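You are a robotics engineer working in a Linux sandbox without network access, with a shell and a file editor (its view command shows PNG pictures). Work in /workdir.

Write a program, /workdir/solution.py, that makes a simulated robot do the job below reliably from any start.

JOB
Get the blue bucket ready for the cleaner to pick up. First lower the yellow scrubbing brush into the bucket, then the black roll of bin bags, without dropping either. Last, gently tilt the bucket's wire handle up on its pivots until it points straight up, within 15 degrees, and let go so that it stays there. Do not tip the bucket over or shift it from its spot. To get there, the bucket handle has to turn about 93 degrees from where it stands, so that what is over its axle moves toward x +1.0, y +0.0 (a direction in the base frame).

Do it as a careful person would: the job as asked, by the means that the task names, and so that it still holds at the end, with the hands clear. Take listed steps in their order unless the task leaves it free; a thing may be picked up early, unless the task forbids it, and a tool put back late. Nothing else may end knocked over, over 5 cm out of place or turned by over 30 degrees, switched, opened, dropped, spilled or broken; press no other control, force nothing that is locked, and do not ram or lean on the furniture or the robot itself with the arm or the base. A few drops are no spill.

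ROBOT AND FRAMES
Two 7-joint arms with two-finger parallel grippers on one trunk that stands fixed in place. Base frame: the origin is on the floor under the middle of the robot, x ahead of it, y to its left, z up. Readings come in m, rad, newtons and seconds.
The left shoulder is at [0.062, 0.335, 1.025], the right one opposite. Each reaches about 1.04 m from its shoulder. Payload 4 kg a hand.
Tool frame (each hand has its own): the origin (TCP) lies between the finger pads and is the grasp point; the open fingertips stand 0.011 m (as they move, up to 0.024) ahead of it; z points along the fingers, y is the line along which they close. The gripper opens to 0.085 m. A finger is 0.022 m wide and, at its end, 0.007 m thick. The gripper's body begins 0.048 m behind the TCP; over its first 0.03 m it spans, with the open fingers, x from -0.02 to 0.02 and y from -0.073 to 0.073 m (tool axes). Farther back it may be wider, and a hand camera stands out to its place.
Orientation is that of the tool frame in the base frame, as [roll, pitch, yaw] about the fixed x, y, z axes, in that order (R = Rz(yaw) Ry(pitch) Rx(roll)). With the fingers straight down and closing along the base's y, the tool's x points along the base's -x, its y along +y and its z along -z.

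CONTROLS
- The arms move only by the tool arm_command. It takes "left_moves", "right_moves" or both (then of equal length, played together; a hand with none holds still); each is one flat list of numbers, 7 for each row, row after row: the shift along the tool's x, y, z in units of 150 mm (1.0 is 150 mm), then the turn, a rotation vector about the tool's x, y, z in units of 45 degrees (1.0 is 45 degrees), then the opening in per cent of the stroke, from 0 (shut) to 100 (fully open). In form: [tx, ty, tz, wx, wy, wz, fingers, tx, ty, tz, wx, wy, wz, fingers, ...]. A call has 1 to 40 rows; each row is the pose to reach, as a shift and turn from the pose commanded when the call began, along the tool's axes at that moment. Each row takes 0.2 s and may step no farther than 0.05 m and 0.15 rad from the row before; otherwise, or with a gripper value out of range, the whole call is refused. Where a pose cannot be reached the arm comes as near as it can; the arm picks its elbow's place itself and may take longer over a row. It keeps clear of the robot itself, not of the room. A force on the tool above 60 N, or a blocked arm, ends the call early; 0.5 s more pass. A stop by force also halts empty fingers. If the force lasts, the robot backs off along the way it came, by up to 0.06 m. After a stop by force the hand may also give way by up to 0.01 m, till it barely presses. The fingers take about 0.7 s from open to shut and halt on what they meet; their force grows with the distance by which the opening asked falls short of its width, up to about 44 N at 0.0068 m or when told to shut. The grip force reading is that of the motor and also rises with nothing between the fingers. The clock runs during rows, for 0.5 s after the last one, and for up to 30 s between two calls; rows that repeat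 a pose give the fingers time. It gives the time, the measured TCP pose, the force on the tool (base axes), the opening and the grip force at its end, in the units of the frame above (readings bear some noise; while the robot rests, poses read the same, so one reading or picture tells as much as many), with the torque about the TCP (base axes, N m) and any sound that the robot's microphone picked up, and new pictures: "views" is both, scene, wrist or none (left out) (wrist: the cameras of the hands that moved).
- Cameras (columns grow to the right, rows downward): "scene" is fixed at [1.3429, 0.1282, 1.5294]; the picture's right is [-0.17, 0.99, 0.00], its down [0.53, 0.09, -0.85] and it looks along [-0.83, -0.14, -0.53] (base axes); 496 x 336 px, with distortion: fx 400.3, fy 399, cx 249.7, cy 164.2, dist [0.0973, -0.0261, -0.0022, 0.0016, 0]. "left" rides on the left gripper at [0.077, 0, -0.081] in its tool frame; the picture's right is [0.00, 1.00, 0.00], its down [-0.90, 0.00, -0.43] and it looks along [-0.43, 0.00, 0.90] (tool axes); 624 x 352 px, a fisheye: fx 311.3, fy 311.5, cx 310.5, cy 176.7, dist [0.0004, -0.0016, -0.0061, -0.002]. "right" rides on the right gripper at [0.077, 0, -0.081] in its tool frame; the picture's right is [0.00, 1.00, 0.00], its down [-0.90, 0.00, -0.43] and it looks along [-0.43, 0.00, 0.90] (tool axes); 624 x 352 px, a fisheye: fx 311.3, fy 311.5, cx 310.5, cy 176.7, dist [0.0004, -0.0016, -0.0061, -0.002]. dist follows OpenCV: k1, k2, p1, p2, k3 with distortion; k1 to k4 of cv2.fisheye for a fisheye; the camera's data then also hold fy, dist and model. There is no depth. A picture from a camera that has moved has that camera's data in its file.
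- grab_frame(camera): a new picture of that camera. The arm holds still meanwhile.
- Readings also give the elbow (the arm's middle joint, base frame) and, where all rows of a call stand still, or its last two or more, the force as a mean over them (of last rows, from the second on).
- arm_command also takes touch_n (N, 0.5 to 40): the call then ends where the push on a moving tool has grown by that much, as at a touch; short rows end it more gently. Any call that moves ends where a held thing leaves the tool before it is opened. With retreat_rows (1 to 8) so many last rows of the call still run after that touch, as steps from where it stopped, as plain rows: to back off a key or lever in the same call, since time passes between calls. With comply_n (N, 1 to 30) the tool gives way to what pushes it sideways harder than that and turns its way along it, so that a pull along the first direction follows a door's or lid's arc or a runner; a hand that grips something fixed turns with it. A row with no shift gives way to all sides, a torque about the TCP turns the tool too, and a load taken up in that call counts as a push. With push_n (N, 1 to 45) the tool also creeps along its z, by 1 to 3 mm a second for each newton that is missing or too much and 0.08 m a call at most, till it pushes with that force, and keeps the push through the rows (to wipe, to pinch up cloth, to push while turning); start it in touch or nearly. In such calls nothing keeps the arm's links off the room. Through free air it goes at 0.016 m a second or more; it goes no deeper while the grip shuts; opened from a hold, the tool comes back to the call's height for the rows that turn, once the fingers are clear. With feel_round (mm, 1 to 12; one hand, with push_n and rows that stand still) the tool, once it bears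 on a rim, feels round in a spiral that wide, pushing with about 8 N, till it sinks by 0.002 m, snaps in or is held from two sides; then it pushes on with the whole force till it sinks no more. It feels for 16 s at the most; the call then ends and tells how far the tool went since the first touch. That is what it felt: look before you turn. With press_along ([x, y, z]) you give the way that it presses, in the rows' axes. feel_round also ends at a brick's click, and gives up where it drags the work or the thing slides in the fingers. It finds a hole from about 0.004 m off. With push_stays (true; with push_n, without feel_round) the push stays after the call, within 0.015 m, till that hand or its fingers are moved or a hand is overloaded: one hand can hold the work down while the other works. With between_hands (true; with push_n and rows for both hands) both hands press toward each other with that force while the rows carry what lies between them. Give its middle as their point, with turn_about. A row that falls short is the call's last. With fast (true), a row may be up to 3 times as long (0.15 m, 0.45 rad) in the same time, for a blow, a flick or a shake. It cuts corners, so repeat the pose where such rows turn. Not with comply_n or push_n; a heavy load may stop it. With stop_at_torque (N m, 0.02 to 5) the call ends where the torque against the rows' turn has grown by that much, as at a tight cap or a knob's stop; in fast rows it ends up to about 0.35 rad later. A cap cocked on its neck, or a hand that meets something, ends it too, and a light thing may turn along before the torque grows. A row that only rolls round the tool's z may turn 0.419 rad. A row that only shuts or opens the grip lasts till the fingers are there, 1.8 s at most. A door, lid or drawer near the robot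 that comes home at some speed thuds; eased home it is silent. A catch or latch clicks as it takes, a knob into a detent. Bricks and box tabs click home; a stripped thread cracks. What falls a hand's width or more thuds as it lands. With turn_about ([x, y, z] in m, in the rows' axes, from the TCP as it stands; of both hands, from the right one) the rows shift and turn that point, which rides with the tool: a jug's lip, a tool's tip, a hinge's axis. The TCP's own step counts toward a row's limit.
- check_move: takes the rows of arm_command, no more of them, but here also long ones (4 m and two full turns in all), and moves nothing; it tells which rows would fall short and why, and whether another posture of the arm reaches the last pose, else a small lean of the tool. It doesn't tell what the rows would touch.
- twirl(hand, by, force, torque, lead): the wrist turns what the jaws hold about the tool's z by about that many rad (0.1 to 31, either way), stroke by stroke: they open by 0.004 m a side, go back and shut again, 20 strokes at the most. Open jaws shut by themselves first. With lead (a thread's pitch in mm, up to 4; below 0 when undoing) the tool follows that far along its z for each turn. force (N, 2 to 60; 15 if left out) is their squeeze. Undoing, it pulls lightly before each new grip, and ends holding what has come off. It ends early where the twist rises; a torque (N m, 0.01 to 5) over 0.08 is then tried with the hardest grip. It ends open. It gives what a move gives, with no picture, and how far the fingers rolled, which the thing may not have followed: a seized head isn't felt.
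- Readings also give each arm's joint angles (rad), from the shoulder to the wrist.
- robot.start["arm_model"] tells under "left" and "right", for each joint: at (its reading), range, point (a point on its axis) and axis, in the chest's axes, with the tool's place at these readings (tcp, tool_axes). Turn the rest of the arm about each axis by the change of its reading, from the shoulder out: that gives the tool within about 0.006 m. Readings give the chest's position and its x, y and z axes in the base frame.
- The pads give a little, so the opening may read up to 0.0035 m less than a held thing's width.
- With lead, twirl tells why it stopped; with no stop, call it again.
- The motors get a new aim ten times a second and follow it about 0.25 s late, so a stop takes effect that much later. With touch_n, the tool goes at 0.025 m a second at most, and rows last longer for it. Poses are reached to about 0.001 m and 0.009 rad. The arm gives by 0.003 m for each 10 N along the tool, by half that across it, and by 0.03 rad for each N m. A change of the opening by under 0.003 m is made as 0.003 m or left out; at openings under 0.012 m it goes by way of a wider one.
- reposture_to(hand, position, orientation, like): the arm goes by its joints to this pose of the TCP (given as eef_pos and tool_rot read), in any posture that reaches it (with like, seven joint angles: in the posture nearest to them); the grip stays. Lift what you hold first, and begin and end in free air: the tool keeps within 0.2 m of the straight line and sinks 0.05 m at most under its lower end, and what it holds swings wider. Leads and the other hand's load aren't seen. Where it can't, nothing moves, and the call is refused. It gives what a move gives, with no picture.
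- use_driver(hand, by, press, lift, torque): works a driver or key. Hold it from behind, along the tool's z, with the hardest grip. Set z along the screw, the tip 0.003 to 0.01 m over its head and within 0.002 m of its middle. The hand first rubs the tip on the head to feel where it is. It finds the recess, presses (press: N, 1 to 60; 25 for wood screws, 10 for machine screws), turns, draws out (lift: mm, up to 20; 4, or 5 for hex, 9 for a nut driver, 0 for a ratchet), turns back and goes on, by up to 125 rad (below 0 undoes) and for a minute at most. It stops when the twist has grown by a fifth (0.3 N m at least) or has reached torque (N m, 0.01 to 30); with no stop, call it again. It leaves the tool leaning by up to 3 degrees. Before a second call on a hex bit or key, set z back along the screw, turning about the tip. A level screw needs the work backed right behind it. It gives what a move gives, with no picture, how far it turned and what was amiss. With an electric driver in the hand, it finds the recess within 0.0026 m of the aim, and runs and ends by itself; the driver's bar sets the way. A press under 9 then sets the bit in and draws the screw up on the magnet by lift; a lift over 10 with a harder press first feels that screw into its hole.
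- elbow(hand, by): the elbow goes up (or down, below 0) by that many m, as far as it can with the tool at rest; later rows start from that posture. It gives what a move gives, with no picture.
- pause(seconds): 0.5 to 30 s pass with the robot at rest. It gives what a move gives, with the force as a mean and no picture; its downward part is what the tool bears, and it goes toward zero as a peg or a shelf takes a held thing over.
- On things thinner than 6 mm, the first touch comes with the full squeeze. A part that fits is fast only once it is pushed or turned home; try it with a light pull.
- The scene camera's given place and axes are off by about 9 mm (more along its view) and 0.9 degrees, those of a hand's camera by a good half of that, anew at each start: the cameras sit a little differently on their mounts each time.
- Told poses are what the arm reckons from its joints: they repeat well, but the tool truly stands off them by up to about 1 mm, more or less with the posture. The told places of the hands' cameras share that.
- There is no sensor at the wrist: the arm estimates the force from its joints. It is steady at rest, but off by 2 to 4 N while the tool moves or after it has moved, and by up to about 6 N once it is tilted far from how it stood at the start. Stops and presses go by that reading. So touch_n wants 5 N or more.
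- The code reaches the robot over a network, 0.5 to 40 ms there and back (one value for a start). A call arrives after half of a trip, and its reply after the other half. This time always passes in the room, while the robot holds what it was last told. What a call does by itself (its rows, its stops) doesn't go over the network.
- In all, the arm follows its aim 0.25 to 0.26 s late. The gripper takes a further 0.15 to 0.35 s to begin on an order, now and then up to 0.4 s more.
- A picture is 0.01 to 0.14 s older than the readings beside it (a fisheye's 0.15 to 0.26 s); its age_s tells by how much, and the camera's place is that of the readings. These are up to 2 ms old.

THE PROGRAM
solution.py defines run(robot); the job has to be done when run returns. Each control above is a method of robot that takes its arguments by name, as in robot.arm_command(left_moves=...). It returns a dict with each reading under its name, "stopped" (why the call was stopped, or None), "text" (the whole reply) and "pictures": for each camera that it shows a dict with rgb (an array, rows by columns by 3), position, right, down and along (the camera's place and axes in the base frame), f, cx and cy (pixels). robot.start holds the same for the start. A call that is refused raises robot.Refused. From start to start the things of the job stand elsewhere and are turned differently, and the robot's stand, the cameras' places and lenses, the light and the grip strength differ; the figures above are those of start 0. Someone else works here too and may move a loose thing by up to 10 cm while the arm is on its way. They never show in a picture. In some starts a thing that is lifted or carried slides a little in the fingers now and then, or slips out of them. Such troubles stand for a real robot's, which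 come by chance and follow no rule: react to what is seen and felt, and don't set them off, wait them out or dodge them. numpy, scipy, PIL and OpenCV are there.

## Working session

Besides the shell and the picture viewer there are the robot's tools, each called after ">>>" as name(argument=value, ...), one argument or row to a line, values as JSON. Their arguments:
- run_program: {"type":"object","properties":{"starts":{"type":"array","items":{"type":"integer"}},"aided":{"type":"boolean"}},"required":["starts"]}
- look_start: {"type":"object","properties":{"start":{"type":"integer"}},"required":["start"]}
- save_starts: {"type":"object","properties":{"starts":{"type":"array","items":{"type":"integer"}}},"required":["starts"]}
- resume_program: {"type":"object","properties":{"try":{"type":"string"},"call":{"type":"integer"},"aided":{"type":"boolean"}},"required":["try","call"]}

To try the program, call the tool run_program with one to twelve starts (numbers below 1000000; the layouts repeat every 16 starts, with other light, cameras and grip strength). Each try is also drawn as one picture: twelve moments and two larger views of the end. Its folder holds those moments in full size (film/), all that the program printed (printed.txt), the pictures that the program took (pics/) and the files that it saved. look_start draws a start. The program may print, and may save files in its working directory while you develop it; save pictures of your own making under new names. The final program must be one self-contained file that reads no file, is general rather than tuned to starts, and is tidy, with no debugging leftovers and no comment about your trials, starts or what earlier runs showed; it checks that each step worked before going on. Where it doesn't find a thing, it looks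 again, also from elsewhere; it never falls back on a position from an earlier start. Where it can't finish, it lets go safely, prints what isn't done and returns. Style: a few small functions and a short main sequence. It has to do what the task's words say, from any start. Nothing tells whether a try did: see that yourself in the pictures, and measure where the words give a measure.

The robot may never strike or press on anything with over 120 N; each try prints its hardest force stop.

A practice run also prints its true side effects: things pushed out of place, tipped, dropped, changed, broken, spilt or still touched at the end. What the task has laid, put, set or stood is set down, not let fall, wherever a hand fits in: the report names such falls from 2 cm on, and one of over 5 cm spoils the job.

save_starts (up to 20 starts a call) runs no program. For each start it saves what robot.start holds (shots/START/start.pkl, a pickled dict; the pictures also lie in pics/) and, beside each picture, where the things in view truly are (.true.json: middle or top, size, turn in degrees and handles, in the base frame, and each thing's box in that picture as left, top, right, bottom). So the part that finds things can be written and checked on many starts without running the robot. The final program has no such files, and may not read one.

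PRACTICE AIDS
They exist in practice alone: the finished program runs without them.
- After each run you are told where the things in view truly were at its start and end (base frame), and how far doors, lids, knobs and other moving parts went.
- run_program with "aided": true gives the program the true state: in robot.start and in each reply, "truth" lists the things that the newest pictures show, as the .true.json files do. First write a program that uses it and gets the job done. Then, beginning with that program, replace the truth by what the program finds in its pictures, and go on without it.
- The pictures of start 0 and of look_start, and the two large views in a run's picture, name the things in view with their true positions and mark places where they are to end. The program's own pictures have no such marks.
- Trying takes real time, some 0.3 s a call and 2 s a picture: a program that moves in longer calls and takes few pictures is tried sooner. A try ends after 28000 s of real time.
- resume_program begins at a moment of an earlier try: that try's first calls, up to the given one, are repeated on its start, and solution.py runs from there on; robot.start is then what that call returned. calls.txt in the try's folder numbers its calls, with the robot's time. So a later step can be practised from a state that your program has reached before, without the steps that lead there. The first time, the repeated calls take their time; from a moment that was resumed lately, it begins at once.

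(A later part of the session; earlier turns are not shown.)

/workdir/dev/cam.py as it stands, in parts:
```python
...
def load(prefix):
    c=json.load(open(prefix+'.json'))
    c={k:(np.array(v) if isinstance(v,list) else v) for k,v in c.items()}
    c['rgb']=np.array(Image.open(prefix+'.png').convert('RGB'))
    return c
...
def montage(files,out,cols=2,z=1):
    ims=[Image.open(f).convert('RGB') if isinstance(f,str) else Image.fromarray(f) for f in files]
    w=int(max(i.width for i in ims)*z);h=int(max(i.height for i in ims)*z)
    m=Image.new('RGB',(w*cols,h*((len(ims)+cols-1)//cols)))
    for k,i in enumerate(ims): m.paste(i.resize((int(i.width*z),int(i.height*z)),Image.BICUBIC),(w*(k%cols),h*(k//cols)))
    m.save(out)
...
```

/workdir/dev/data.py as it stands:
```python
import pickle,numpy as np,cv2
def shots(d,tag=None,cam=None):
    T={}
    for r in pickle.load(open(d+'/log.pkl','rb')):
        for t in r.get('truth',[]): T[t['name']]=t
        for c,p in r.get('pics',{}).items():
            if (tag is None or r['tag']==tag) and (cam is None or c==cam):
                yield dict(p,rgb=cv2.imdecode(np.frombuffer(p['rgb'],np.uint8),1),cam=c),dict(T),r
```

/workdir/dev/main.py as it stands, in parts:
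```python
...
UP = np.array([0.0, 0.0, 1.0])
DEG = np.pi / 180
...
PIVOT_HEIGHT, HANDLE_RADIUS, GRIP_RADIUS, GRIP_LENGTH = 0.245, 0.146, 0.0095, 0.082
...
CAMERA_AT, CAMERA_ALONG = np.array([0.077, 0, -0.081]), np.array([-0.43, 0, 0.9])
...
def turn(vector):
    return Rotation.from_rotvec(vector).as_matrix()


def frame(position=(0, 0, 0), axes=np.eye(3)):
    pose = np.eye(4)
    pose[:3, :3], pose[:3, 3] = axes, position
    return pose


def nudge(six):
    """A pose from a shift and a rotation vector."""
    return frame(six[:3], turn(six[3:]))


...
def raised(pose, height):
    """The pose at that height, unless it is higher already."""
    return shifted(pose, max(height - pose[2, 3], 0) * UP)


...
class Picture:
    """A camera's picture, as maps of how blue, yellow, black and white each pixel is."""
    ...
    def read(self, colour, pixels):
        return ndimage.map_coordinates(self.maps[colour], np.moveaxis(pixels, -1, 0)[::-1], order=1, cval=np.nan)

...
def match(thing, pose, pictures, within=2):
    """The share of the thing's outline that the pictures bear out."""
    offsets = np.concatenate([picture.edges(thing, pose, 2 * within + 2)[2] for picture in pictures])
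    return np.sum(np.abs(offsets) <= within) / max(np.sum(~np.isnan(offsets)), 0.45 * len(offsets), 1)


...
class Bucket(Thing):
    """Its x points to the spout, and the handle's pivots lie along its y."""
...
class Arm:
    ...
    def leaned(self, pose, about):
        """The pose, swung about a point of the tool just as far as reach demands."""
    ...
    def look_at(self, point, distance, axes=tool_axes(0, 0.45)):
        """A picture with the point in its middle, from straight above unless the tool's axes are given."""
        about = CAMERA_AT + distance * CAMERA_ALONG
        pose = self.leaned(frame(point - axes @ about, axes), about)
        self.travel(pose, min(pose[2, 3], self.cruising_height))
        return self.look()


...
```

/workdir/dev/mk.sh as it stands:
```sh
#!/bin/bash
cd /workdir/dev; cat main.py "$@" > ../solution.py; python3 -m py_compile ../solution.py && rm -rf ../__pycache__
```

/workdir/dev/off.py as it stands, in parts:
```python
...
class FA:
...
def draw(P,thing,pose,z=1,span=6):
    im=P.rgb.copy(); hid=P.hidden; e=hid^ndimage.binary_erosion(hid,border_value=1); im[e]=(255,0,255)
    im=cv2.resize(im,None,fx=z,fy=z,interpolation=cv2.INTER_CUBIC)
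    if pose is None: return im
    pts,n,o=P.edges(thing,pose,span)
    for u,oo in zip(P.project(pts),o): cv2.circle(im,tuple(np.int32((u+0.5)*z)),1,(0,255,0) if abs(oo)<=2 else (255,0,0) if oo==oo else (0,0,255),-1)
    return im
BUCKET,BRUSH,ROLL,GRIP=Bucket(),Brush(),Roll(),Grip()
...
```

```bash
cd /workdir/dev; python3 - <<'E'
s=open('main.py').read()
old='''        """A picture with the point in its middle, from straight above unless the tool's axes are given."""
        about = CAMERA_AT + distance * CAMERA_ALONG
        pose = self.leaned(frame(point - axes @ about, axes), about)
'''
new='''        """A picture with the point in its middle, from straight above unless the tool's axes are given.

        The point may be a mere guess, so the hand stays high however low that is."""
        about = CAMERA_AT + distance * CAMERA_ALONG
        pose = self.leaned(raised(frame(point - axes @ about, axes), self.cruising_height - 0.035), about)
'''
assert old in s
open('main.py','w').write(s.replace(old,new))
E
cd ../runs; python3 - <<'E'
import pickle,glob,numpy as np
for d in sorted(glob.glob('0*/log.pkl')):
    L=pickle.load(open(d,'rb'))
    B=[(t['centre'],t['yaw']) for r in L for t in r.get('truth',[]) if t['name']=='bucket']
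    if not B: continue
    c=np.array([b[0] for b in B]); 
    low=[r[r['side']+'_eef_pos'][2] for r in L if 'goal' in r and r['tag'].split(':')[0] in('find','survey','check_bucket','see_handle')]
    mv=np.abs(c-c[0]).max()
    if mv>0.0015 or (low and min(low)<1.14): print(d,round(mv,3),min(low) if low else None)
print(len(glob.glob('0*/log.pkl')))
E
```

```text
008_start0/log.pkl 0.0 1.1273
008_start2/log.pkl 0.0 1.1272
009_start10/log.pkl 0.0 1.127
009_start11/log.pkl 0.0 1.1271
009_start13/log.pkl 0.0 1.1281
009_start3/log.pkl 0.0 1.1284
009_start4/log.pkl 0.0 1.128
009_start5/log.pkl 0.0 1.1272
010_start1/log.pkl 0.0 1.1273
010_start12/log.pkl 0.0 1.1269
010_start13/log.pkl 0.0 1.1293
010_start15/log.pkl 0.0 1.1265
010_start3/log.pkl 0.0 1.1256
010_start8/log.pkl 0.0 1.1271
012_start48/log.pkl 0.0 1.0445
012_start60/log.pkl 0.0 1.0222
013_start64/log.pkl 0.02 0.98
70
```

```bash
cd /workdir/runs; cut -c1-170 012_start48/log.txt | sed -n 5,12p; cd ../dev; ./mk.sh wrap.py
```

```text
   picture 0 scene find:bucke
   locate bucket 0.99 [0.712 0.002 0.717] yaw 0 err [-8.   2.1 -3. ] true yaw -90.0 tilt 0 cpu 0.2
l find:bucke t 24.6 n 21 p [0.657 0.001 1.176] err [ 0 -1  1] op 0.0852 F [-0.2, -2.2, 0.6] q [0.6, 0.7, -0.2, 0.5, 0.4, 1.6, -0.6]   
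   picture 1 left find:bucke
   locate bucket 1.0 [ 0.718 -0.     0.717] yaw 0 err [-1.9 -0.4 -2.8] true yaw -90.0 tilt 0 cpu 0.3
l survey t 29.9 n 17 p [ 0.606 -0.028  1.209] err [ 0  0 -1] op 0.0852 F [1.3, -1.4, 0.9] q [0.4, 0.6, -0.6, 0.6, 0.5, 1.5, 1.0]   
   picture 2 left survey
l survey t 34.3 n 14 p [0.607 0.057 1.159] err [0 0 1] op 0.0852 F [1.3, -2.4, 1.3] q [0.1, 0.2, -0.4, 1.7, 0.2, 0.4, -0.2]   
```

>>> run_program(
  starts=[64,80,96,67,69,76],
  aided=true,
)

```text
start 64: the program ran to its end; ended at 228 s after 108 calls; force stops 0; side effects: none; picture: runs/014_start64/film.png
truly, at the start (base frame, m): scrubbing brush middle [0.633, 0.334, 0.762], turned 141.0 degrees; bucket middle [0.72, 0.0, 0.852], turned -90.0 degrees; banded roll of bin bags middle [0.744, -0.293, 0.815], turned 52.0 degrees; bucket handle middle [0.587, 0.0, 0.958], turned to 93.0 degrees (shut 93.0, open -93.0)
truly, at the end (base frame, m): scrubbing brush middle [0.706, -0.015, 0.766], turned 137.0 degrees; bucket middle [0.72, 0.0, 0.852], turned -90.0 degrees; banded roll of bin bags middle [0.761, 0.04, 0.819], turned 80.0 degrees; bucket handle middle [0.722, 0.0, 1.098], turned to -0.6 degrees (shut 93.0, open -93.0)
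truly, parts that move: bucket handle turns from 93 (shut) to -93 (open) degrees: 93 at the start, -0.6 to 93 on the way, -0.6 at the end; stamp drawer slides from 0 (shut) to 380 (open) mm: 0 at the start, 0 to 0 on the way, 0 at the end; label drawer slides from 0 (shut) to 380 (open) mm: 0 at the start, 0 to 0 on the way, 0 at the end; emergency stop slides from 0 (shut) to 7 (open) mm: 0 at the start, 0 to 0 on the way, 0 at the end; punnet drawer slides from 0 (shut) to 380 (open) mm: 0 at the start, 0 to 0 on the way, 0 at the end; inspection light switch turns from 0 (shut) to 90 (open) degrees: 0 at the start, 0 to 0 on the way, 0 at the end; tare key slides from 0 (shut) to 2 (open) mm: -0 at the start, -0 to -0 on the way, -0 at the end; scale power key slides from 0 (shut) to 2 (open) mm: -0 at the start, -0 to -0 on the way, -0 at the end
Done: brush and roll are in the bucket, and its handle stands upright.

start 80: the program ran to its end; ended at 243 s after 112 calls; force stops 0; side effects: none; picture: runs/014_start80/film.png
truly, at the start (base frame, m): scrubbing brush middle [0.633, 0.334, 0.762], turned 141.0 degrees; bucket middle [0.72, 0.0, 0.852], turned -90.0 degrees; banded roll of bin bags middle [0.744, -0.293, 0.815], turned 52.0 degrees; bucket handle middle [0.587, 0.0, 0.958], turned to 93.0 degrees (shut 93.0, open -93.0)
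truly, at the end (base frame, m): scrubbing brush middle [0.708, -0.015, 0.766], turned 137.0 degrees; bucket middle [0.72, 0.0, 0.852], turned -90.0 degrees; banded roll of bin bags middle [0.761, 0.043, 0.819], turned 79.0 degrees; bucket handle middle [0.721, 0.0, 1.098], turned to -0.4 degrees (shut 93.0, open -93.0)
truly, parts that move: bucket handle turns from 93 (shut) to -93 (open) degrees: 93 at the start, -0.4 to 93 on the way, -0.4 at the end; stamp drawer slides from 0 (shut) to 380 (open) mm: 0 at the start, 0 to 0 on the way, 0 at the end; label drawer slides from 0 (shut) to 380 (open) mm: 0 at the start, 0 to 0 on the way, 0 at the end; emergency stop slides from 0 (shut) to 7 (open) mm: 0 at the start, 0 to 0 on the way, 0 at the end; punnet drawer slides from 0 (shut) to 380 (open) mm: 0 at the start, 0 to 0 on the way, 0 at the end; inspection light switch turns from 0 (shut) to 90 (open) degrees: 0 at the start, 0 to 0 on the way, 0 at the end; tare key slides from 0 (shut) to 2 (open) mm: -0 at the start, -0 to -0 on the way, -0 at the end; scale power key slides from 0 (shut) to 2 (open) mm: -0 at the start, -0 to -0 on the way, -0 at the end
Done: brush and roll are in the bucket, and its handle stands upright.

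start 96: the program ran to its end; ended at 225 s after 105 calls; force stops 0; side effects: none; picture: runs/014_start96/film.png
truly, at the start (base frame, m): scrubbing brush middle [0.633, 0.334, 0.762], turned 141.0 degrees; bucket middle [0.72, 0.0, 0.852], turned -90.0 degrees; banded roll of bin bags middle [0.744, -0.293, 0.815], turned 52.0 degrees; bucket handle middle [0.587, 0.0, 0.958], turned to 93.0 degrees (shut 93.0, open -93.0)
truly, at the end (base frame, m): scrubbing brush middle [0.707, -0.015, 0.766], turned 136.0 degrees; bucket middle [0.72, 0.0, 0.852], turned -90.0 degrees; banded roll of bin bags middle [0.759, 0.041, 0.819], turned 80.0 degrees; bucket handle middle [0.721, 0.0, 1.098], turned to -0.5 degrees (shut 93.0, open -93.0)
truly, parts that move: bucket handle turns from 93 (shut) to -93 (open) degrees: 93 at the start, -0.5 to 93 on the way, -0.5 at the end; stamp drawer slides from 0 (shut) to 380 (open) mm: 0 at the start, 0 to 0 on the way, 0 at the end; label drawer slides from 0 (shut) to 380 (open) mm: 0 at the start, 0 to 0 on the way, 0 at the end; emergency stop slides from 0 (shut) to 7 (open) mm: 0 at the start, 0 to 0 on the way, 0 at the end; punnet drawer slides from 0 (shut) to 380 (open) mm: 0 at the start, 0 to 0 on the way, 0 at the end; inspection light switch turns from 0 (shut) to 90 (open) degrees: 0 at the start, 0 to 0 on the way, 0 at the end; tare key slides from 0 (shut) to 2 (open) mm: -0 at the start, -0 to -0 on the way, -0 at the end; scale power key slides from 0 (shut) to 2 (open) mm: -0 at the start, -0 to -0 on the way, -0 at the end
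Done: brush and roll are in the bucket, and its handle stands upright.

start 67: the program ran to its end; ended at 232 s after 107 calls; force stops 0; side effects: none; picture: runs/014_start67/film.png
truly, at the start (base frame, m): scrubbing brush middle [0.731, 0.413, 0.762], turned -168.0 degrees; bucket middle [0.72, 0.05, 0.852], turned -90.0 degrees; banded roll of bin bags middle [0.689, -0.154, 0.815], turned -3.0 degrees; bucket handle middle [0.587, 0.05, 0.958], turned to 93.0 degrees (shut 93.0, open -93.0)
truly, at the end (base frame, m): scrubbing brush middle [0.711, 0.035, 0.766], turned 138.0 degrees; bucket middle [0.72, 0.05, 0.852], turned -90.0 degrees; banded roll of bin bags middle [0.756, 0.092, 0.819], turned -4.0 degrees; bucket handle middle [0.722, 0.05, 1.098], turned to -1.0 degrees (shut 93.0, open -93.0)
truly, parts that move: bucket handle turns from 93 (shut) to -93 (open) degrees: 93 at the start, -1 to 93 on the way, -1 at the end; stamp drawer slides from 0 (shut) to 380 (open) mm: 0 at the start, 0 to 0 on the way, 0 at the end; print button slides from 0 (shut) to 3 (open) mm: -0 at the start, -0 to -0 on the way, -0 at the end; stop button slides from 0 (shut) to 3 (open) mm: -0 at the start, -0 to -0 on the way, -0 at the end; start button slides from 0 (shut) to 3 (open) mm: -0 at the start, -0 to -0 on the way, -0 at the end; label drawer slides from 0 (shut) to 380 (open) mm: 0 at the start, 0 to 0 on the way, 0 at the end; jog button slides from 0 (shut) to 3 (open) mm: -0 at the start, -0 to -0 on the way, -0 at the end; emergency stop slides from 0 (shut) to 7 (open) mm: 0 at the start, 0 to 0 on the way, 0 at the end
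Done: brush and roll are in the bucket, and its handle stands upright.

start 69: the program ran to its end; ended at 227 s after 110 calls; force stops 0; side effects: none; picture: runs/014_start69/film.png
truly, at the start (base frame, m): scrubbing brush middle [0.627, 0.343, 0.762], turned 12.0 degrees; bucket middle [0.681, 0.035, 0.852], turned -172.0 degrees; banded roll of bin bags middle [0.783, -0.242, 0.815], turned 149.0 degrees; bucket handle middle [0.663, 0.166, 0.958], turned to 93.0 degrees (shut 93.0, open -93.0)
truly, at the end (base frame, m): scrubbing brush middle [0.666, 0.021, 0.766], turned -42.0 degrees; bucket middle [0.681, 0.035, 0.852], turned -172.0 degrees; banded roll of bin bags middle [0.719, 0.076, 0.819], turned 174.0 degrees; bucket handle middle [0.681, 0.032, 1.098], turned to -1.0 degrees (shut 93.0, open -93.0)
truly, parts that move: bucket handle turns from 93 (shut) to -93 (open) degrees: 93 at the start, -1 to 93 on the way, -1 at the end; stamp drawer slides from 0 (shut) to 380 (open) mm: 0 at the start, 0 to 0 on the way, 0 at the end; label drawer slides from 0 (shut) to 380 (open) mm: 0 at the start, 0 to 0 on the way, 0 at the end; punnet drawer slides from 0 (shut) to 380 (open) mm: 0 at the start, 0 to 0 on the way, 0 at the end; tare key slides from 0 (shut) to 2 (open) mm: -0 at the start, -0 to -0 on the way, -0 at the end; scale power key slides from 0 (shut) to 2 (open) mm: -0 at the start, -0 to -0 on the way, -0 at the end; emergency stop slides from 0 (shut) to 7 (open) mm: 0 at the start, 0 to 0 on the way, 0 at the end; inspection light switch turns from 0 (shut) to 90 (open) degrees: 0 at the start, 0 to 0 on the way, 0 at the end
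Done: brush and roll are in the bucket, and its handle stands upright.

start 76: the program ran to its end; ended at 227 s after 107 calls; force stops 0; side effects: none; picture: runs/014_start76/film.png
truly, at the start (base frame, m): scrubbing brush middle [0.617, 0.281, 0.762], turned -27.0 degrees; bucket middle [0.627, -0.149, 0.852], turned 0.0 degrees; banded roll of bin bags middle [0.692, -0.381, 0.815], turned -178.0 degrees; bucket handle middle [0.626, -0.282, 0.958], turned to 93.0 degrees (shut 93.0, open -93.0)
truly, at the end (base frame, m): scrubbing brush middle [0.612, -0.159, 0.766], turned -57.0 degrees; bucket middle [0.627, -0.149, 0.852], turned 0.0 degrees; banded roll of bin bags middle [0.672, -0.12, 0.819], turned 176.0 degrees; bucket handle middle [0.627, -0.147, 1.098], turned to -0.8 degrees (shut 93.0, open -93.0)
truly, parts that move: bucket handle turns from 93 (shut) to -93 (open) degrees: 93 at the start, -0.8 to 93 on the way, -0.8 at the end; stamp drawer slides from 0 (shut) to 380 (open) mm: 0 at the start, 0 to 0 on the way, 0 at the end; label drawer slides from 0 (shut) to 380 (open) mm: 0 at the start, 0 to 0 on the way, 0 at the end; punnet drawer slides from 0 (shut) to 380 (open) mm: 0 at the start, 0 to 0 on the way, 0 at the end; tare key slides from 0 (shut) to 2 (open) mm: -0 at the start, -0 to -0 on the way, -0 at the end; scale power key slides from 0 (shut) to 2 (open) mm: -0 at the start, -0 to -0 on the way, -0 at the end; emergency stop slides from 0 (shut) to 7 (open) mm: 0 at the start, 0 to 0 on the way, 0 at the end
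Done: brush and roll are in the bucket, and its handle stands upright.
```

```bash
cd /workdir/runs; for s in 64 80 96; do echo == $s; cut -c1-170 014_start$s/log.txt | sed -n 5,12p; grep -h "track brush" 014_start$s/log.txt; done; grep -n -B1 -A1 "^. find.* 1.04[45]\]" 012_start48/log.txt | cut -c1-170
```

```text
== 64
   picture 0 scene find:bucke
   locate bucket 0.3 [0.799 0.095 0.5  ] yaw 0 err [  78.6   95.3 -220. ] true yaw -90.0 tilt 0 cpu 0.2
l find:bucke t 25.7 n 19 p [0.743 0.096 1.14 ] err [0 0 1] op 0.0851 F [0.2, -1.5, -1.8] q [0.4, 0.8, -0.1, 0.5, 0.3, 1.5, -0.4]   
   picture 1 left find:bucke
   locate bucket 1.0 [0.722 0.001 0.729] yaw 0 err [2.4 0.5 8.8] true yaw -90.0 tilt 0 cpu 0.4
l find:bucke t 29.1 n 7 p [0.686 0.007 1.185] err [1 0 1] op 0.0851 F [1.3, -1.0, -2.8] q [0.6, 0.7, -0.1, 0.5, 0.3, 1.5, -0.6]   
   picture 2 left find:bucke
   locate bucket 1.0 [ 0.721 -0.001  0.729] yaw 0 err [ 0.5 -0.7  9.5] true yaw -90.0 tilt 0 cpu 0.5
   track brush moved 0.0016 q 0.93 [0.632 0.335 0.721] yaw 142 err [-1.4  0.6  0.7] true yaw 141.0 tilt 0
   track brush moved 0.0021 q 0.83 [0.63  0.336 0.721] yaw 142 err [-2.6  2.1  0.7] true yaw 141.0 tilt 0
== 80
   picture 0 scene find:bucke
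   locate bucket 0.98 [ 0.726 -0.01   0.733] yaw 0 err [ 5.9 -9.7 12.6] true yaw -90.0 tilt 0 cpu 0.3
r find:bucke t 25.5 n 21 p [ 0.667 -0.011  1.191] err [0 0 1] op 0.0853 F [0.8, -0.6, 0.7] q [0.5, 0.7, -0.2, 0.4, 0.4, 1.6, -0.6]   
   picture 1 right find:bucke
   locate bucket 1.0 [ 0.72  -0.001  0.723] yaw 0 err [-0.2 -1.2  3. ] true yaw -90.0 tilt 0 cpu 0.2
r park t 31.7 n 21 p [ 0.491 -0.598  1.175] err [-2  1  0] op 0.0853 F [0.7, -0.7, 2.3] q [-0.5, 0.2, 0.0, 1.2, -0.0, 1.4, 0.0]   
   parked right 32.4 [ 0.493 -0.599  1.175] [-0.52  0.25  0.05  1.2  -0.02  1.39  0.01] 
l survey t 38.7 n 29 p [ 0.608 -0.029  1.215] err [ 0 -1 -1] op 0.0853 F [0.6, 0.0, 2.1] q [0.4, 0.6, -0.5, 0.6, 0.4, 1.5, 1.0]   
   track brush moved 0.0027 q 1.0 [0.632 0.337 0.722] yaw 142 err [-1.1  3.4  1.8] true yaw 141.0 tilt 0
   track brush moved 0.0018 q 0.91 [0.631 0.339 0.722] yaw 142 err [-1.9  4.8  1.8] true yaw 141.0 tilt 0
== 96
   picture 0 scene find:bucke
   locate bucket 0.93 [0.723 0.004 0.724] yaw 0 err [3.5 4.  3.6] true yaw -90.0 tilt 0 cpu 0.4
l find:bucke t 25.8 n 21 p [0.667 0.006 1.182] err [2 0 1] op 0.0851 F [-1.5, -0.4, -1.3] q [0.6, 0.7, -0.2, 0.5, 0.4, 1.6, -0.6]   
   picture 1 left find:bucke
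   locate bucket 1.0 [ 0.72  -0.006  0.743] yaw 0 err [ 0.4 -6.  23.3] true yaw -90.0 tilt 0 cpu 0.5
l survey t 31.6 n 17 p [ 0.609 -0.032  1.236] err [1 0 0] op 0.0851 F [-1.9, -0.4, 0.7] q [0.5, 0.7, -0.5, 0.4, 0.5, 1.7, 1.1]   
   picture 2 left survey
l survey t 36.0 n 14 p [0.61  0.051 1.186] err [0 0 1] op 0.0851 F [-2.2, -1.2, 0.0] q [0.2, 0.2, -0.4, 1.6, 0.2, 0.5, -0.1]   
   track brush moved 0.0021 q 0.94 [0.632 0.334 0.721] yaw 142 err [-1.  -0.1  0.8] true yaw 141.0 tilt 0
   track brush moved 0.0036 q 0.89 [0.63  0.336 0.721] yaw 142 err [-3.4  2.5  0.8] true yaw 141.0 tilt 0
```

>>> run_program(
  starts=[100,101,102,103,104,105,106,107,108,109,110,111],
)

```text
start 100: the program ran to its end; ended at 232 s after 108 calls; force stops 0; side effects: none; picture: runs/015_start100/film.png
truly, at the start (base frame, m): scrubbing brush middle [0.786, 0.458, 0.762], turned -90.0 degrees; bucket middle [0.672, 0.026, 0.852], turned 8.0 degrees; banded roll of bin bags middle [0.638, -0.346, 0.815], turned -110.0 degrees; bucket handle middle [0.691, -0.106, 0.958], turned to 93.0 degrees (shut 93.0, open -93.0)
truly, at the end (base frame, m): scrubbing brush middle [0.686, 0.028, 0.766], turned -38.0 degrees; bucket middle [0.672, 0.026, 0.852], turned 8.0 degrees; banded roll of bin bags middle [0.707, 0.086, 0.819], turned -76.0 degrees; bucket handle middle [0.672, 0.026, 1.098], turned to -0.2 degrees (shut 93.0, open -93.0)
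truly, parts that move: bucket handle turns from 93 (shut) to -93 (open) degrees: 93 at the start, -0.2 to 93 on the way, -0.2 at the end; print button slides from 0 (shut) to 3 (open) mm: -0 at the start, -0 to -0 on the way, -0 at the end; start button slides from 0 (shut) to 3 (open) mm: -0 at the start, -0 to -0 on the way, -0 at the end; label drawer slides from 0 (shut) to 380 (open) mm: 0 at the start, 0 to 0 on the way, 0 at the end; stamp drawer slides from 0 (shut) to 380 (open) mm: 0 at the start, 0 to 0 on the way, 0 at the end; stop button slides from 0 (shut) to 3 (open) mm: -0 at the start, -0 to -0 on the way, -0 at the end; printer lid turns from 0 (shut) to 100 (open) degrees: -0 at the start, -0 to -0 on the way, -0 at the end; jog button slides from 0 (shut) to 3 (open) mm: -0 at the start, -0 to -0 on the way, -0 at the end
Done: brush and roll are in the bucket, and its handle stands upright.

start 101: the program ran to its end; ended at 224 s after 107 calls; force stops 0; side effects: none; picture: runs/015_start101/film.png
truly, at the start (base frame, m): scrubbing brush middle [0.627, 0.343, 0.762], turned 12.0 degrees; bucket middle [0.681, 0.035, 0.852], turned -172.0 degrees; banded roll of bin bags middle [0.783, -0.242, 0.815], turned 149.0 degrees; bucket handle middle [0.663, 0.166, 0.958], turned to 93.0 degrees (shut 93.0, open -93.0)
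truly, at the end (base frame, m): scrubbing brush middle [0.667, 0.021, 0.766], turned -43.0 degrees; bucket middle [0.681, 0.035, 0.852], turned -172.0 degrees; banded roll of bin bags middle [0.717, 0.075, 0.819], turned 175.0 degrees; bucket handle middle [0.681, 0.034, 1.098], turned to -0.4 degrees (shut 93.0, open -93.0)
truly, parts that move: bucket handle turns from 93 (shut) to -93 (open) degrees: 93 at the start, -0.4 to 93 on the way, -0.4 at the end; stamp drawer slides from 0 (shut) to 380 (open) mm: 0 at the start, 0 to 0 on the way, 0 at the end; label drawer slides from 0 (shut) to 380 (open) mm: 0 at the start, 0 to 0 on the way, 0 at the end; punnet drawer slides from 0 (shut) to 380 (open) mm: 0 at the start, 0 to 0 on the way, 0 at the end; tare key slides from 0 (shut) to 2 (open) mm: -0 at the start, -0 to -0 on the way, -0 at the end; scale power key slides from 0 (shut) to 2 (open) mm: -0 at the start, -0 to -0 on the way, -0 at the end; emergency stop slides from 0 (shut) to 7 (open) mm: 0 at the start, 0 to 0 on the way, 0 at the end; inspection light switch turns from 0 (shut) to 90 (open) degrees: 0 at the start, 0 to 0 on the way, 0 at the end
Done: brush and roll are in the bucket, and its handle stands upright.

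start 102: the program ran to its end; ended at 233 s after 107 calls; force stops 0; side effects: none; picture: runs/015_start102/film.png
truly, at the start (base frame, m): scrubbing brush middle [0.615, 0.291, 0.762], turned -162.0 degrees; bucket middle [0.67, 0.05, 0.852], turned -90.0 degrees; banded roll of bin bags middle [0.709, -0.448, 0.815], turned 176.0 degrees; bucket handle middle [0.537, 0.05, 0.958], turned to 93.0 degrees (shut 93.0, open -93.0)
truly, at the end (base frame, m): scrubbing brush middle [0.662, 0.035, 0.766], turned 139.0 degrees; bucket middle [0.67, 0.05, 0.852], turned -90.0 degrees; banded roll of bin bags middle [0.705, 0.092, 0.819], turned -140.0 degrees; bucket handle middle [0.672, 0.05, 1.098], turned to -0.9 degrees (shut 93.0, open -93.0)
truly, parts that move: bucket handle turns from 93 (shut) to -93 (open) degrees: 93 at the start, -0.9 to 93 on the way, -0.9 at the end; stamp drawer slides from 0 (shut) to 380 (open) mm: 0 at the start, 0 to 0 on the way, 0 at the end; emergency stop slides from 0 (shut) to 7 (open) mm: 0 at the start, 0 to 0 on the way, 0 at the end; punnet drawer slides from 0 (shut) to 380 (open) mm: 0 at the start, 0 to 0 on the way, 0 at the end; inspection light switch turns from 0 (shut) to 90 (open) degrees: 0 at the start, 0 to 0 on the way, 0 at the end; tare key slides from 0 (shut) to 2 (open) mm: -0 at the start, -0 to -0 on the way, -0 at the end; scale power key slides from 0 (shut) to 2 (open) mm: -0 at the start, -0 to -0 on the way, -0 at the end; cloth drawer slides from 0 (shut) to 380 (open) mm: 0 at the start, 0 to 0 on the way, 0 at the end
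Done: brush and roll are in the bucket, and its handle stands upright.

start 103: the program ran to its end; ended at 234 s after 110 calls; force stops 0; side effects: none; picture: runs/015_start103/film.png
truly, at the start (base frame, m): scrubbing brush middle [0.683, 0.221, 0.762], turned 94.0 degrees; bucket middle [0.67, -0.05, 0.852], turned -90.0 degrees; banded roll of bin bags middle [0.739, -0.49, 0.815], turned -67.0 degrees; bucket handle middle [0.537, -0.05, 0.958], turned to 93.0 degrees (shut 93.0, open -93.0)
truly, at the end (base frame, m): scrubbing brush middle [0.678, -0.057, 0.766], turned 137.0 degrees; bucket middle [0.67, -0.05, 0.852], turned -90.0 degrees; banded roll of bin bags middle [0.713, -0.009, 0.819], turned -27.0 degrees; bucket handle middle [0.672, -0.05, 1.098], turned to -0.8 degrees (shut 93.0, open -93.0)
truly, parts that move: bucket handle turns from 93 (shut) to -93 (open) degrees: 93 at the start, -0.8 to 93 on the way, -0.8 at the end; stamp drawer slides from 0 (shut) to 380 (open) mm: 0 at the start, 0 to 0 on the way, 0 at the end; jog button slides from 0 (shut) to 3 (open) mm: -0 at the start, -0 to -0 on the way, -0 at the end; stop button slides from 0 (shut) to 3 (open) mm: -0 at the start, -0 to -0 on the way, -0 at the end; count reset button slides from 0 (shut) to 3 (open) mm: -0 at the start, -0 to -0 on the way, -0 at the end; start button slides from 0 (shut) to 3 (open) mm: -0 at the start, -0 to -0 on the way, -0 at the end; inspection light switch turns from 0 (shut) to 90 (open) degrees: 0 at the start, 0 to 0 on the way, 0 at the end; emergency stop slides from 0 (shut) to 7 (open) mm: 0 at the start, 0 to 0 on the way, 0 at the end
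Done: brush and roll are in the bucket, and its handle stands upright.

start 104: the program ran to its end; ended at 235 s after 107 calls; force stops 0; side effects: none; picture: runs/015_start104/film.png
truly, at the start (base frame, m): scrubbing brush middle [0.623, 0.442, 0.762], turned 69.0 degrees; bucket middle [0.67, 0.0, 0.852], turned -90.0 degrees; banded roll of bin bags middle [0.559, -0.435, 0.815], turned -150.0 degrees; bucket handle middle [0.537, 0.0, 0.958], turned to 93.0 degrees (shut 93.0, open -93.0)
truly, at the end (base frame, m): scrubbing brush middle [0.655, -0.015, 0.766], turned -48.0 degrees; bucket middle [0.67, 0.0, 0.852], turned -90.0 degrees; banded roll of bin bags middle [0.712, 0.04, 0.819], turned -108.0 degrees; bucket handle middle [0.672, 0.0, 1.098], turned to -0.7 degrees (shut 93.0, open -93.0)
truly, parts that move: bucket handle turns from 93 (shut) to -93 (open) degrees: 93 at the start, -0.7 to 93 on the way, -0.7 at the end; stamp drawer slides from 0 (shut) to 380 (open) mm: 0 at the start, 0 to 0 on the way, 0 at the end; label drawer slides from 0 (shut) to 380 (open) mm: 0 at the start, 0 to 0 on the way, 0 at the end; print button slides from 0 (shut) to 3 (open) mm: -0 at the start, -0 to -0 on the way, -0 at the end; emergency stop slides from 0 (shut) to 7 (open) mm: 0 at the start, 0 to 0 on the way, 0 at the end; punnet drawer slides from 0 (shut) to 380 (open) mm: 0 at the start, 0 to 0 on the way, 0 at the end; inspection light switch turns from 0 (shut) to 90 (open) degrees: 0 at the start, 0 to 0 on the way, 0 at the end; tare key slides from 0 (shut) to 2 (open) mm: -0 at the start, -0 to -0 on the way, -0 at the end
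Done: brush and roll are in the bucket, and its handle stands upright.

start 105: the program ran to its end; ended at 245 s after 112 calls; force stops 0; side effects: none; picture: runs/015_start105/film.png
truly, at the start (base frame, m): scrubbing brush middle [0.751, 0.401, 0.762], turned 52.0 degrees; bucket middle [0.759, -0.037, 0.852], turned 179.0 degrees; banded roll of bin bags middle [0.802, -0.504, 0.815], turned -81.0 degrees; bucket handle middle [0.762, 0.096, 0.958], turned to 93.0 degrees (shut 93.0, open -93.0)
truly, at the end (base frame, m): scrubbing brush middle [0.745, -0.053, 0.766], turned -49.0 degrees; bucket middle [0.759, -0.037, 0.852], turned 179.0 degrees; banded roll of bin bags middle [0.799, -0.003, 0.819], turned -40.0 degrees; bucket handle middle [0.759, -0.039, 1.098], turned to -0.6 degrees (shut 93.0, open -93.0)
truly, parts that move: bucket handle turns from 93 (shut) to -93 (open) degrees: 93 at the start, -0.6 to 93 on the way, -0.6 at the end; print button slides from 0 (shut) to 3 (open) mm: -0 at the start, -0 to -0 on the way, -0 at the end; stamp drawer slides from 0 (shut) to 380 (open) mm: 0 at the start, 0 to 0 on the way, 0 at the end; label drawer slides from 0 (shut) to 380 (open) mm: 0 at the start, 0 to 0 on the way, 0 at the end; punnet drawer slides from 0 (shut) to 380 (open) mm: 0 at the start, 0 to 0 on the way, 0 at the end; emergency stop slides from 0 (shut) to 7 (open) mm: 0 at the start, 0 to 0 on the way, 0 at the end; scale power key slides from 0 (shut) to 2 (open) mm: -0 at the start, -0 to -0 on the way, -0 at the end; tare key slides from 0 (shut) to 2 (open) mm: -0 at the start, -0 to -0 on the way, -0 at the end
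Done: brush and roll are in the bucket, and its handle stands upright.

start 106: the program ran to its end; ended at 235 s after 107 calls; force stops 0; side effects: none; picture: runs/015_start106/film.png
truly, at the start (base frame, m): scrubbing brush middle [0.759, 0.483, 0.762], turned 73.0 degrees; bucket middle [0.72, 0.0, 0.852], turned -90.0 degrees; banded roll of bin bags middle [0.724, -0.404, 0.815], turned 5.0 degrees; bucket handle middle [0.587, 0.0, 0.958], turned to 93.0 degrees (shut 93.0, open -93.0)
truly, at the end (base frame, m): scrubbing brush middle [0.707, -0.016, 0.766], turned -48.0 degrees; bucket middle [0.72, 0.0, 0.852], turned -90.0 degrees; banded roll of bin bags middle [0.762, 0.043, 0.819], turned 43.0 degrees; bucket handle middle [0.723, 0.0, 1.098], turned to -1.3 degrees (shut 93.0, open -93.0)
truly, parts that move: bucket handle turns from 93 (shut) to -93 (open) degrees: 93 at the start, -1.3 to 93 on the way, -1.3 at the end; print button slides from 0 (shut) to 3 (open) mm: -0 at the start, -0 to -0 on the way, -0 at the end; label drawer slides from 0 (shut) to 380 (open) mm: 0 at the start, 0 to 0 on the way, 0 at the end; start button slides from 0 (shut) to 3 (open) mm: -0 at the start, -0 to -0 on the way, -0 at the end; stop button slides from 0 (shut) to 3 (open) mm: -0 at the start, -0 to -0 on the way, -0 at the end; printer lid turns from 0 (shut) to 100 (open) degrees: -0 at the start, -0 to -0 on the way, -0 at the end; emergency stop slides from 0 (shut) to 7 (open) mm: 0 at the start, 0 to 0 on the way, 0 at the end; punnet drawer slides from 0 (shut) to 380 (open) mm: 0 at the start, 0 to 0 on the way, 0 at the end
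Done: brush and roll are in the bucket, and its handle stands upright.

start 107: the program ran to its end; ended at 228 s after 107 calls; force stops 0; side effects: none; picture: runs/015_start107/film.png
truly, at the start (base frame, m): scrubbing brush middle [0.737, 0.45, 0.762], turned 51.0 degrees; bucket middle [0.7, 0.03, 0.852], turned 174.0 degrees; banded roll of bin bags middle [0.767, -0.335, 0.815], turned -107.0 degrees; bucket handle middle [0.713, 0.162, 0.958], turned to 93.0 degrees (shut 93.0, open -93.0)
truly, at the end (base frame, m): scrubbing brush middle [0.685, 0.016, 0.766], turned -44.0 degrees; bucket middle [0.7, 0.03, 0.852], turned 174.0 degrees; banded roll of bin bags middle [0.738, 0.071, 0.819], turned -74.0 degrees; bucket handle middle [0.7, 0.028, 1.098], turned to -0.7 degrees (shut 93.0, open -93.0)
truly, parts that move: bucket handle turns from 93 (shut) to -93 (open) degrees: 93 at the start, -0.7 to 93 on the way, -0.7 at the end; print button slides from 0 (shut) to 3 (open) mm: -0 at the start, -0 to -0 on the way, -0 at the end; label drawer slides from 0 (shut) to 380 (open) mm: 0 at the start, 0 to 0 on the way, 0 at the end; start button slides from 0 (shut) to 3 (open) mm: -0 at the start, -0 to -0 on the way, -0 at the end; stop button slides from 0 (shut) to 3 (open) mm: -0 at the start, -0 to -0 on the way, -0 at the end; punnet drawer slides from 0 (shut) to 380 (open) mm: 0 at the start, 0 to 0 on the way, 0 at the end; tare key slides from 0 (shut) to 2 (open) mm: -0 at the start, -0 to -0 on the way, -0 at the end; scale power key slides from 0 (shut) to 2 (open) mm: -0 at the start, -0 to -0 on the way, -0 at the end
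Done: brush and roll are in the bucket, and its handle stands upright.

start 108: the program ran to its end; ended at 228 s after 107 calls; force stops 0; side effects: none; picture: runs/015_start108/film.png
truly, at the start (base frame, m): scrubbing brush middle [0.617, 0.281, 0.762], turned -27.0 degrees; bucket middle [0.627, -0.149, 0.852], turned 0.0 degrees; banded roll of bin bags middle [0.692, -0.381, 0.815], turned -178.0 degrees; bucket handle middle [0.626, -0.282, 0.958], turned to 93.0 degrees (shut 93.0, open -93.0)
truly, at the end (base frame, m): scrubbing brush middle [0.612, -0.161, 0.766], turned -56.0 degrees; bucket middle [0.627, -0.149, 0.852], turned 0.0 degrees; banded roll of bin bags middle [0.674, -0.116, 0.819], turned -173.0 degrees; bucket handle middle [0.627, -0.149, 1.098], turned to 0.0 degrees (shut 93.0, open -93.0)
truly, parts that move: bucket handle turns from 93 (shut) to -93 (open) degrees: 93 at the start, 0 to 93 on the way, 0 at the end; stamp drawer slides from 0 (shut) to 380 (open) mm: 0 at the start, 0 to 0 on the way, 0 at the end; label drawer slides from 0 (shut) to 380 (open) mm: 0 at the start, 0 to 0 on the way, 0 at the end; punnet drawer slides from 0 (shut) to 380 (open) mm: 0 at the start, 0 to 0 on the way, 0 at the end; tare key slides from 0 (shut) to 2 (open) mm: -0 at the start, -0 to -0 on the way, -0 at the end; scale power key slides from 0 (shut) to 2 (open) mm: -0 at the start, -0 to -0 on the way, -0 at the end; emergency stop slides from 0 (shut) to 7 (open) mm: 0 at the start, 0 to 0 on the way, 0 at the end
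Done: brush and roll are in the bucket, and its handle stands upright.

start 109: the program ran to its end; ended at 216 s after 102 calls; force stops 0; side effects: none; picture: runs/015_start109/film.png
truly, at the start (base frame, m): scrubbing brush middle [0.735, 0.211, 0.762], turned -53.0 degrees; bucket middle [0.74, -0.083, 0.852], turned -90.0 degrees; banded roll of bin bags middle [0.728, -0.465, 0.815], turned 140.0 degrees; bucket handle middle [0.607, -0.084, 0.958], turned to 93.0 degrees (shut 93.0, open -93.0)
truly, at the end (base frame, m): scrubbing brush middle [0.731, -0.093, 0.766], turned -49.0 degrees; bucket middle [0.74, -0.083, 0.852], turned -90.0 degrees; banded roll of bin bags middle [0.784, -0.051, 0.819], turned 176.0 degrees; bucket handle middle [0.607, -0.084, 0.958], turned to 93.0 degrees (shut 93.0, open -93.0)
truly, parts that move: bucket handle turns from 93 (shut) to -93 (open) degrees: 93 at the start, 93 to 93 on the way, 93 at the end; stamp drawer slides from 0 (shut) to 380 (open) mm: 0 at the start, 0 to 0 on the way, 0 at the end; punnet drawer slides from 0 (shut) to 380 (open) mm: 0 at the start, 0 to 0 on the way, 0 at the end; tare key slides from 0 (shut) to 2 (open) mm: -0 at the start, -0 to -0 on the way, -0 at the end; scale power key slides from 0 (shut) to 2 (open) mm: -0 at the start, -0 to -0 on the way, -0 at the end; cloth drawer slides from 0 (shut) to 380 (open) mm: 0 at the start, 0 to 0 on the way, 0 at the end; emergency stop slides from 0 (shut) to 7 (open) mm: 0 at the start, 0 to 0 on the way, 0 at the end; inspection light switch turns from 0 (shut) to 90 (open) degrees: 0 at the start, 0 to 0 on the way, 0 at the end
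Not done: stand the handle up (the handle is out of reach).

start 110: the program ran to its end; ended at 230 s after 107 calls; force stops 0; side effects: none; picture: runs/015_start110/film.png
truly, at the start (base frame, m): scrubbing brush middle [0.625, 0.355, 0.762], turned 147.0 degrees; bucket middle [0.695, 0.081, 0.852], turned -85.0 degrees; banded roll of bin bags middle [0.746, -0.305, 0.815], turned 131.0 degrees; bucket handle middle [0.563, 0.068, 0.958], turned to 93.0 degrees (shut 93.0, open -93.0)
truly, at the end (base frame, m): scrubbing brush middle [0.687, 0.065, 0.766], turned 141.0 degrees; bucket middle [0.695, 0.081, 0.852], turned -85.0 degrees; banded roll of bin bags middle [0.731, 0.126, 0.819], turned 165.0 degrees; bucket handle middle [0.695, 0.081, 1.098], turned to -0.1 degrees (shut 93.0, open -93.0)
truly, parts that move: bucket handle turns from 93 (shut) to -93 (open) degrees: 93 at the start, -0.1 to 93 on the way, -0.1 at the end; stamp drawer slides from 0 (shut) to 380 (open) mm: 0 at the start, 0 to 0 on the way, 0 at the end; punnet drawer slides from 0 (shut) to 380 (open) mm: 0 at the start, 0 to 0 on the way, 0 at the end; tare key slides from 0 (shut) to 2 (open) mm: -0 at the start, -0 to -0 on the way, -0 at the end; scale power key slides from 0 (shut) to 2 (open) mm: -0 at the start, -0 to -0 on the way, -0 at the end; inspection light switch turns from 0 (shut) to 90 (open) degrees: 0 at the start, 0 to 0 on the way, 0 at the end; emergency stop slides from 0 (shut) to 7 (open) mm: 0 at the start, 0 to 0 on the way, 0 at the end; count reset button slides from 0 (shut) to 3 (open) mm: -0 at the start, -0 to -0 on the way, -0 at the end
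Done: brush and roll are in the bucket, and its handle stands upright.

start 111: the program ran to its end; ended at 230 s after 107 calls; force stops 0; side effects: none; picture: runs/015_start111/film.png
truly, at the start (base frame, m): scrubbing brush middle [0.741, 0.452, 0.762], turned -28.0 degrees; bucket middle [0.77, 0.0, 0.852], turned -90.0 degrees; banded roll of bin bags middle [0.643, -0.427, 0.815], turned 158.0 degrees; bucket handle middle [0.637, 0.0, 0.958], turned to 93.0 degrees (shut 93.0, open -93.0)
truly, at the end (base frame, m): scrubbing brush middle [0.755, -0.015, 0.766], turned -45.0 degrees; bucket middle [0.77, 0.0, 0.852], turned -90.0 degrees; banded roll of bin bags middle [0.81, 0.041, 0.819], turned -162.0 degrees; bucket handle middle [0.772, 0.0, 1.098], turned to -0.8 degrees (shut 93.0, open -93.0)
truly, parts that move: bucket handle turns from 93 (shut) to -93 (open) degrees: 93 at the start, -0.8 to 93 on the way, -0.8 at the end; print button slides from 0 (shut) to 3 (open) mm: -0 at the start, -0 to -0 on the way, -0 at the end; stamp drawer slides from 0 (shut) to 380 (open) mm: 0 at the start, 0 to 0 on the way, 0 at the end; label drawer slides from 0 (shut) to 380 (open) mm: 0 at the start, 0 to 0 on the way, 0 at the end; emergency stop slides from 0 (shut) to 7 (open) mm: 0 at the start, 0 to 0 on the way, 0 at the end; punnet drawer slides from 0 (shut) to 380 (open) mm: 0 at the start, 0 to 0 on the way, 0 at the end; inspection light switch turns from 0 (shut) to 90 (open) degrees: 0 at the start, 0 to 0 on the way, 0 at the end; tare key slides from 0 (shut) to 2 (open) mm: -0 at the start, -0 to -0 on the way, -0 at the end
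Done: brush and roll are in the bucket, and its handle stands upright.
```

```bash
cd /workdir/runs; cut -c1-200 015_start109/log.txt | grep -v "^[lr] survey\|   picture" | sed -n 1,200p | grep "survey\|track bucket\|raise_handle\|handle\|lies_in\|locate bucket"; cat ../dev/t9.py
```

```text
   locate bucket 0.29 [ 0.753 -0.095  0.69 ] yaw 0 cpu 0.2
   locate bucket 1.0 [ 0.74  -0.079  0.724] yaw 0 cpu 0.5
   survey True [ 0.74  -0.084  0.72 ] yaw 2 [-4.408  3.954  3.947  3.339  3.542  2.184]
   survey True [ 0.739 -0.084  0.72 ] yaw 0 [ 3.839 -2.351  3.281 -8.279  5.699  5.029]
   track bucket moved 0.0004 q 1.0 [ 0.739 -0.084  0.72 ] yaw 0
   lies_in True 0.062
   track bucket moved 0.0014 q 0.93 [ 0.74  -0.083  0.72 ] yaw 1
   lies_in True 0.095
r raise_handle t 201.8 n 22 p [ 0.528 -0.086  1.02 ] err [-1  1 -1] op 0.0605 F [1.0, 3.4, 3.5] q [0.8, 0.3, -0.1, 2.1, 1.6, 0.7, -0.6]   
   track bucket moved 0.0032 q 0.76 [ 0.741 -0.086  0.72 ] yaw 1
   handle -80.0 true None
from off import *
st=pickle.load(open('/workdir/shots/0/start.pkl','rb'))
class R: start=st
arms=[Arm(R,'left'),Arm(R,'right')]
old={}; exec(open('main_010.py').read(),old); oarms=[old['Arm'](R,'left'),old['Arm'](R,'right')]
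L=[(0.72,0,0),(0.67,-0.05,0),(0.623,-0.015,-91),(0.72,0.05,0),(0.672,0.026,98),(0.681,0.035,-82),(0.67,0.05,0),(0.67,0,0),(0.759,-0.037,-91),(0.7,0.03,-96),(0.627,-0.149,89),(0.74,-0.083,1),(0.695,0.081,6),(0.77,0,0),(0.76,0.05,-105),(0.80,0.1,-100),(0.72,0.05,-115),(0.83,-0.05,-30)]
for x,y,yaw in L:
    b=Bucket(); b.pose=frame([x,y,0.72],turn(yaw*DEG*UP)); t=time.time()
    try: arm,poses=plan_sweep(arms,b,93*DEG); s=f'{arm.side} {poses[0][:3,3]} {poses[-1][:3,3]} {time.time()-t:.1f}s'
    except Unfinished: s='none'
    p=b.foot-0.3*b.pose[:3,0]; oa=min(oarms,key=lambda a:np.linalg.norm(p-a.shoulder))
    try: op=old['plan_sweep'](oa,b,93*DEG); s+=f' old {oa.side} diff {np.abs(np.array(op)-poses).max():.4f}'
    except Exception as e: s+=' old none'
    print(x,y,yaw,s)
```

```bash
cd /workdir/dev; cat > t14.py <<'E'
from off import *
import sys
def load(d):
    out=[]
    for r in pickle.load(open(d+'/log.pkl','rb')):
        if 'pics' in r and r['tag'] in('raise_handle','see_handle'):
            c=r['side']; p=dict(r['pics'][c]); p['rgb']=cv2.imdecode(np.frombuffer(p['rgb'],np.uint8),1)
            P=Picture(p,FA(r,c,r['mount'].copy())); P.rgb=p['rgb']; P.reply=r; out.append(P)
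    return out
if __name__=='__main__':
    P=load('/workdir/runs/015_start109')[0]
    b=Bucket(); b.pose=frame([0.741,-0.086,0.72],turn(1*DEG*UP))
    def pose(a): return b.pose@nudge([0,0,PIVOT_HEIGHT,0,-a*DEG,0])
    print([(a,round(match(GRIP,pose(a),[P],within=3),2)) for a in [*range(-90,-70,2),*range(88,98)]])
    montage([draw(P,GRIP,pose(93),2),draw(P,GRIP,pose(-80),2),draw(P,b,b.pose,2)],'../pics/z.png',2,1)
E
python3 t14.py
```

```text
[(-90, np.float64(0.2)), (-88, np.float64(0.06)), (-86, np.float64(0.2)), (-84, np.float64(0.03)), (-82, np.float64(0.46)), (-80, np.float64(0.89)), (-78, np.float64(0.39)), (-76, np.float64(0.33)), (-74, np.float64(0.31)), (-72, np.float64(0.36)), (88, np.float64(0.03)), (89, np.float64(0.08)), (90, np.float64(0.11)), (91, np.float64(0.12)), (92, np.float64(0.69)), (93, np.float64(0.84)), (94, np.float64(0.43)), (95, np.float64(0.07)), (96, np.float64(0.03)), (97, np.float64(0.01))]
```

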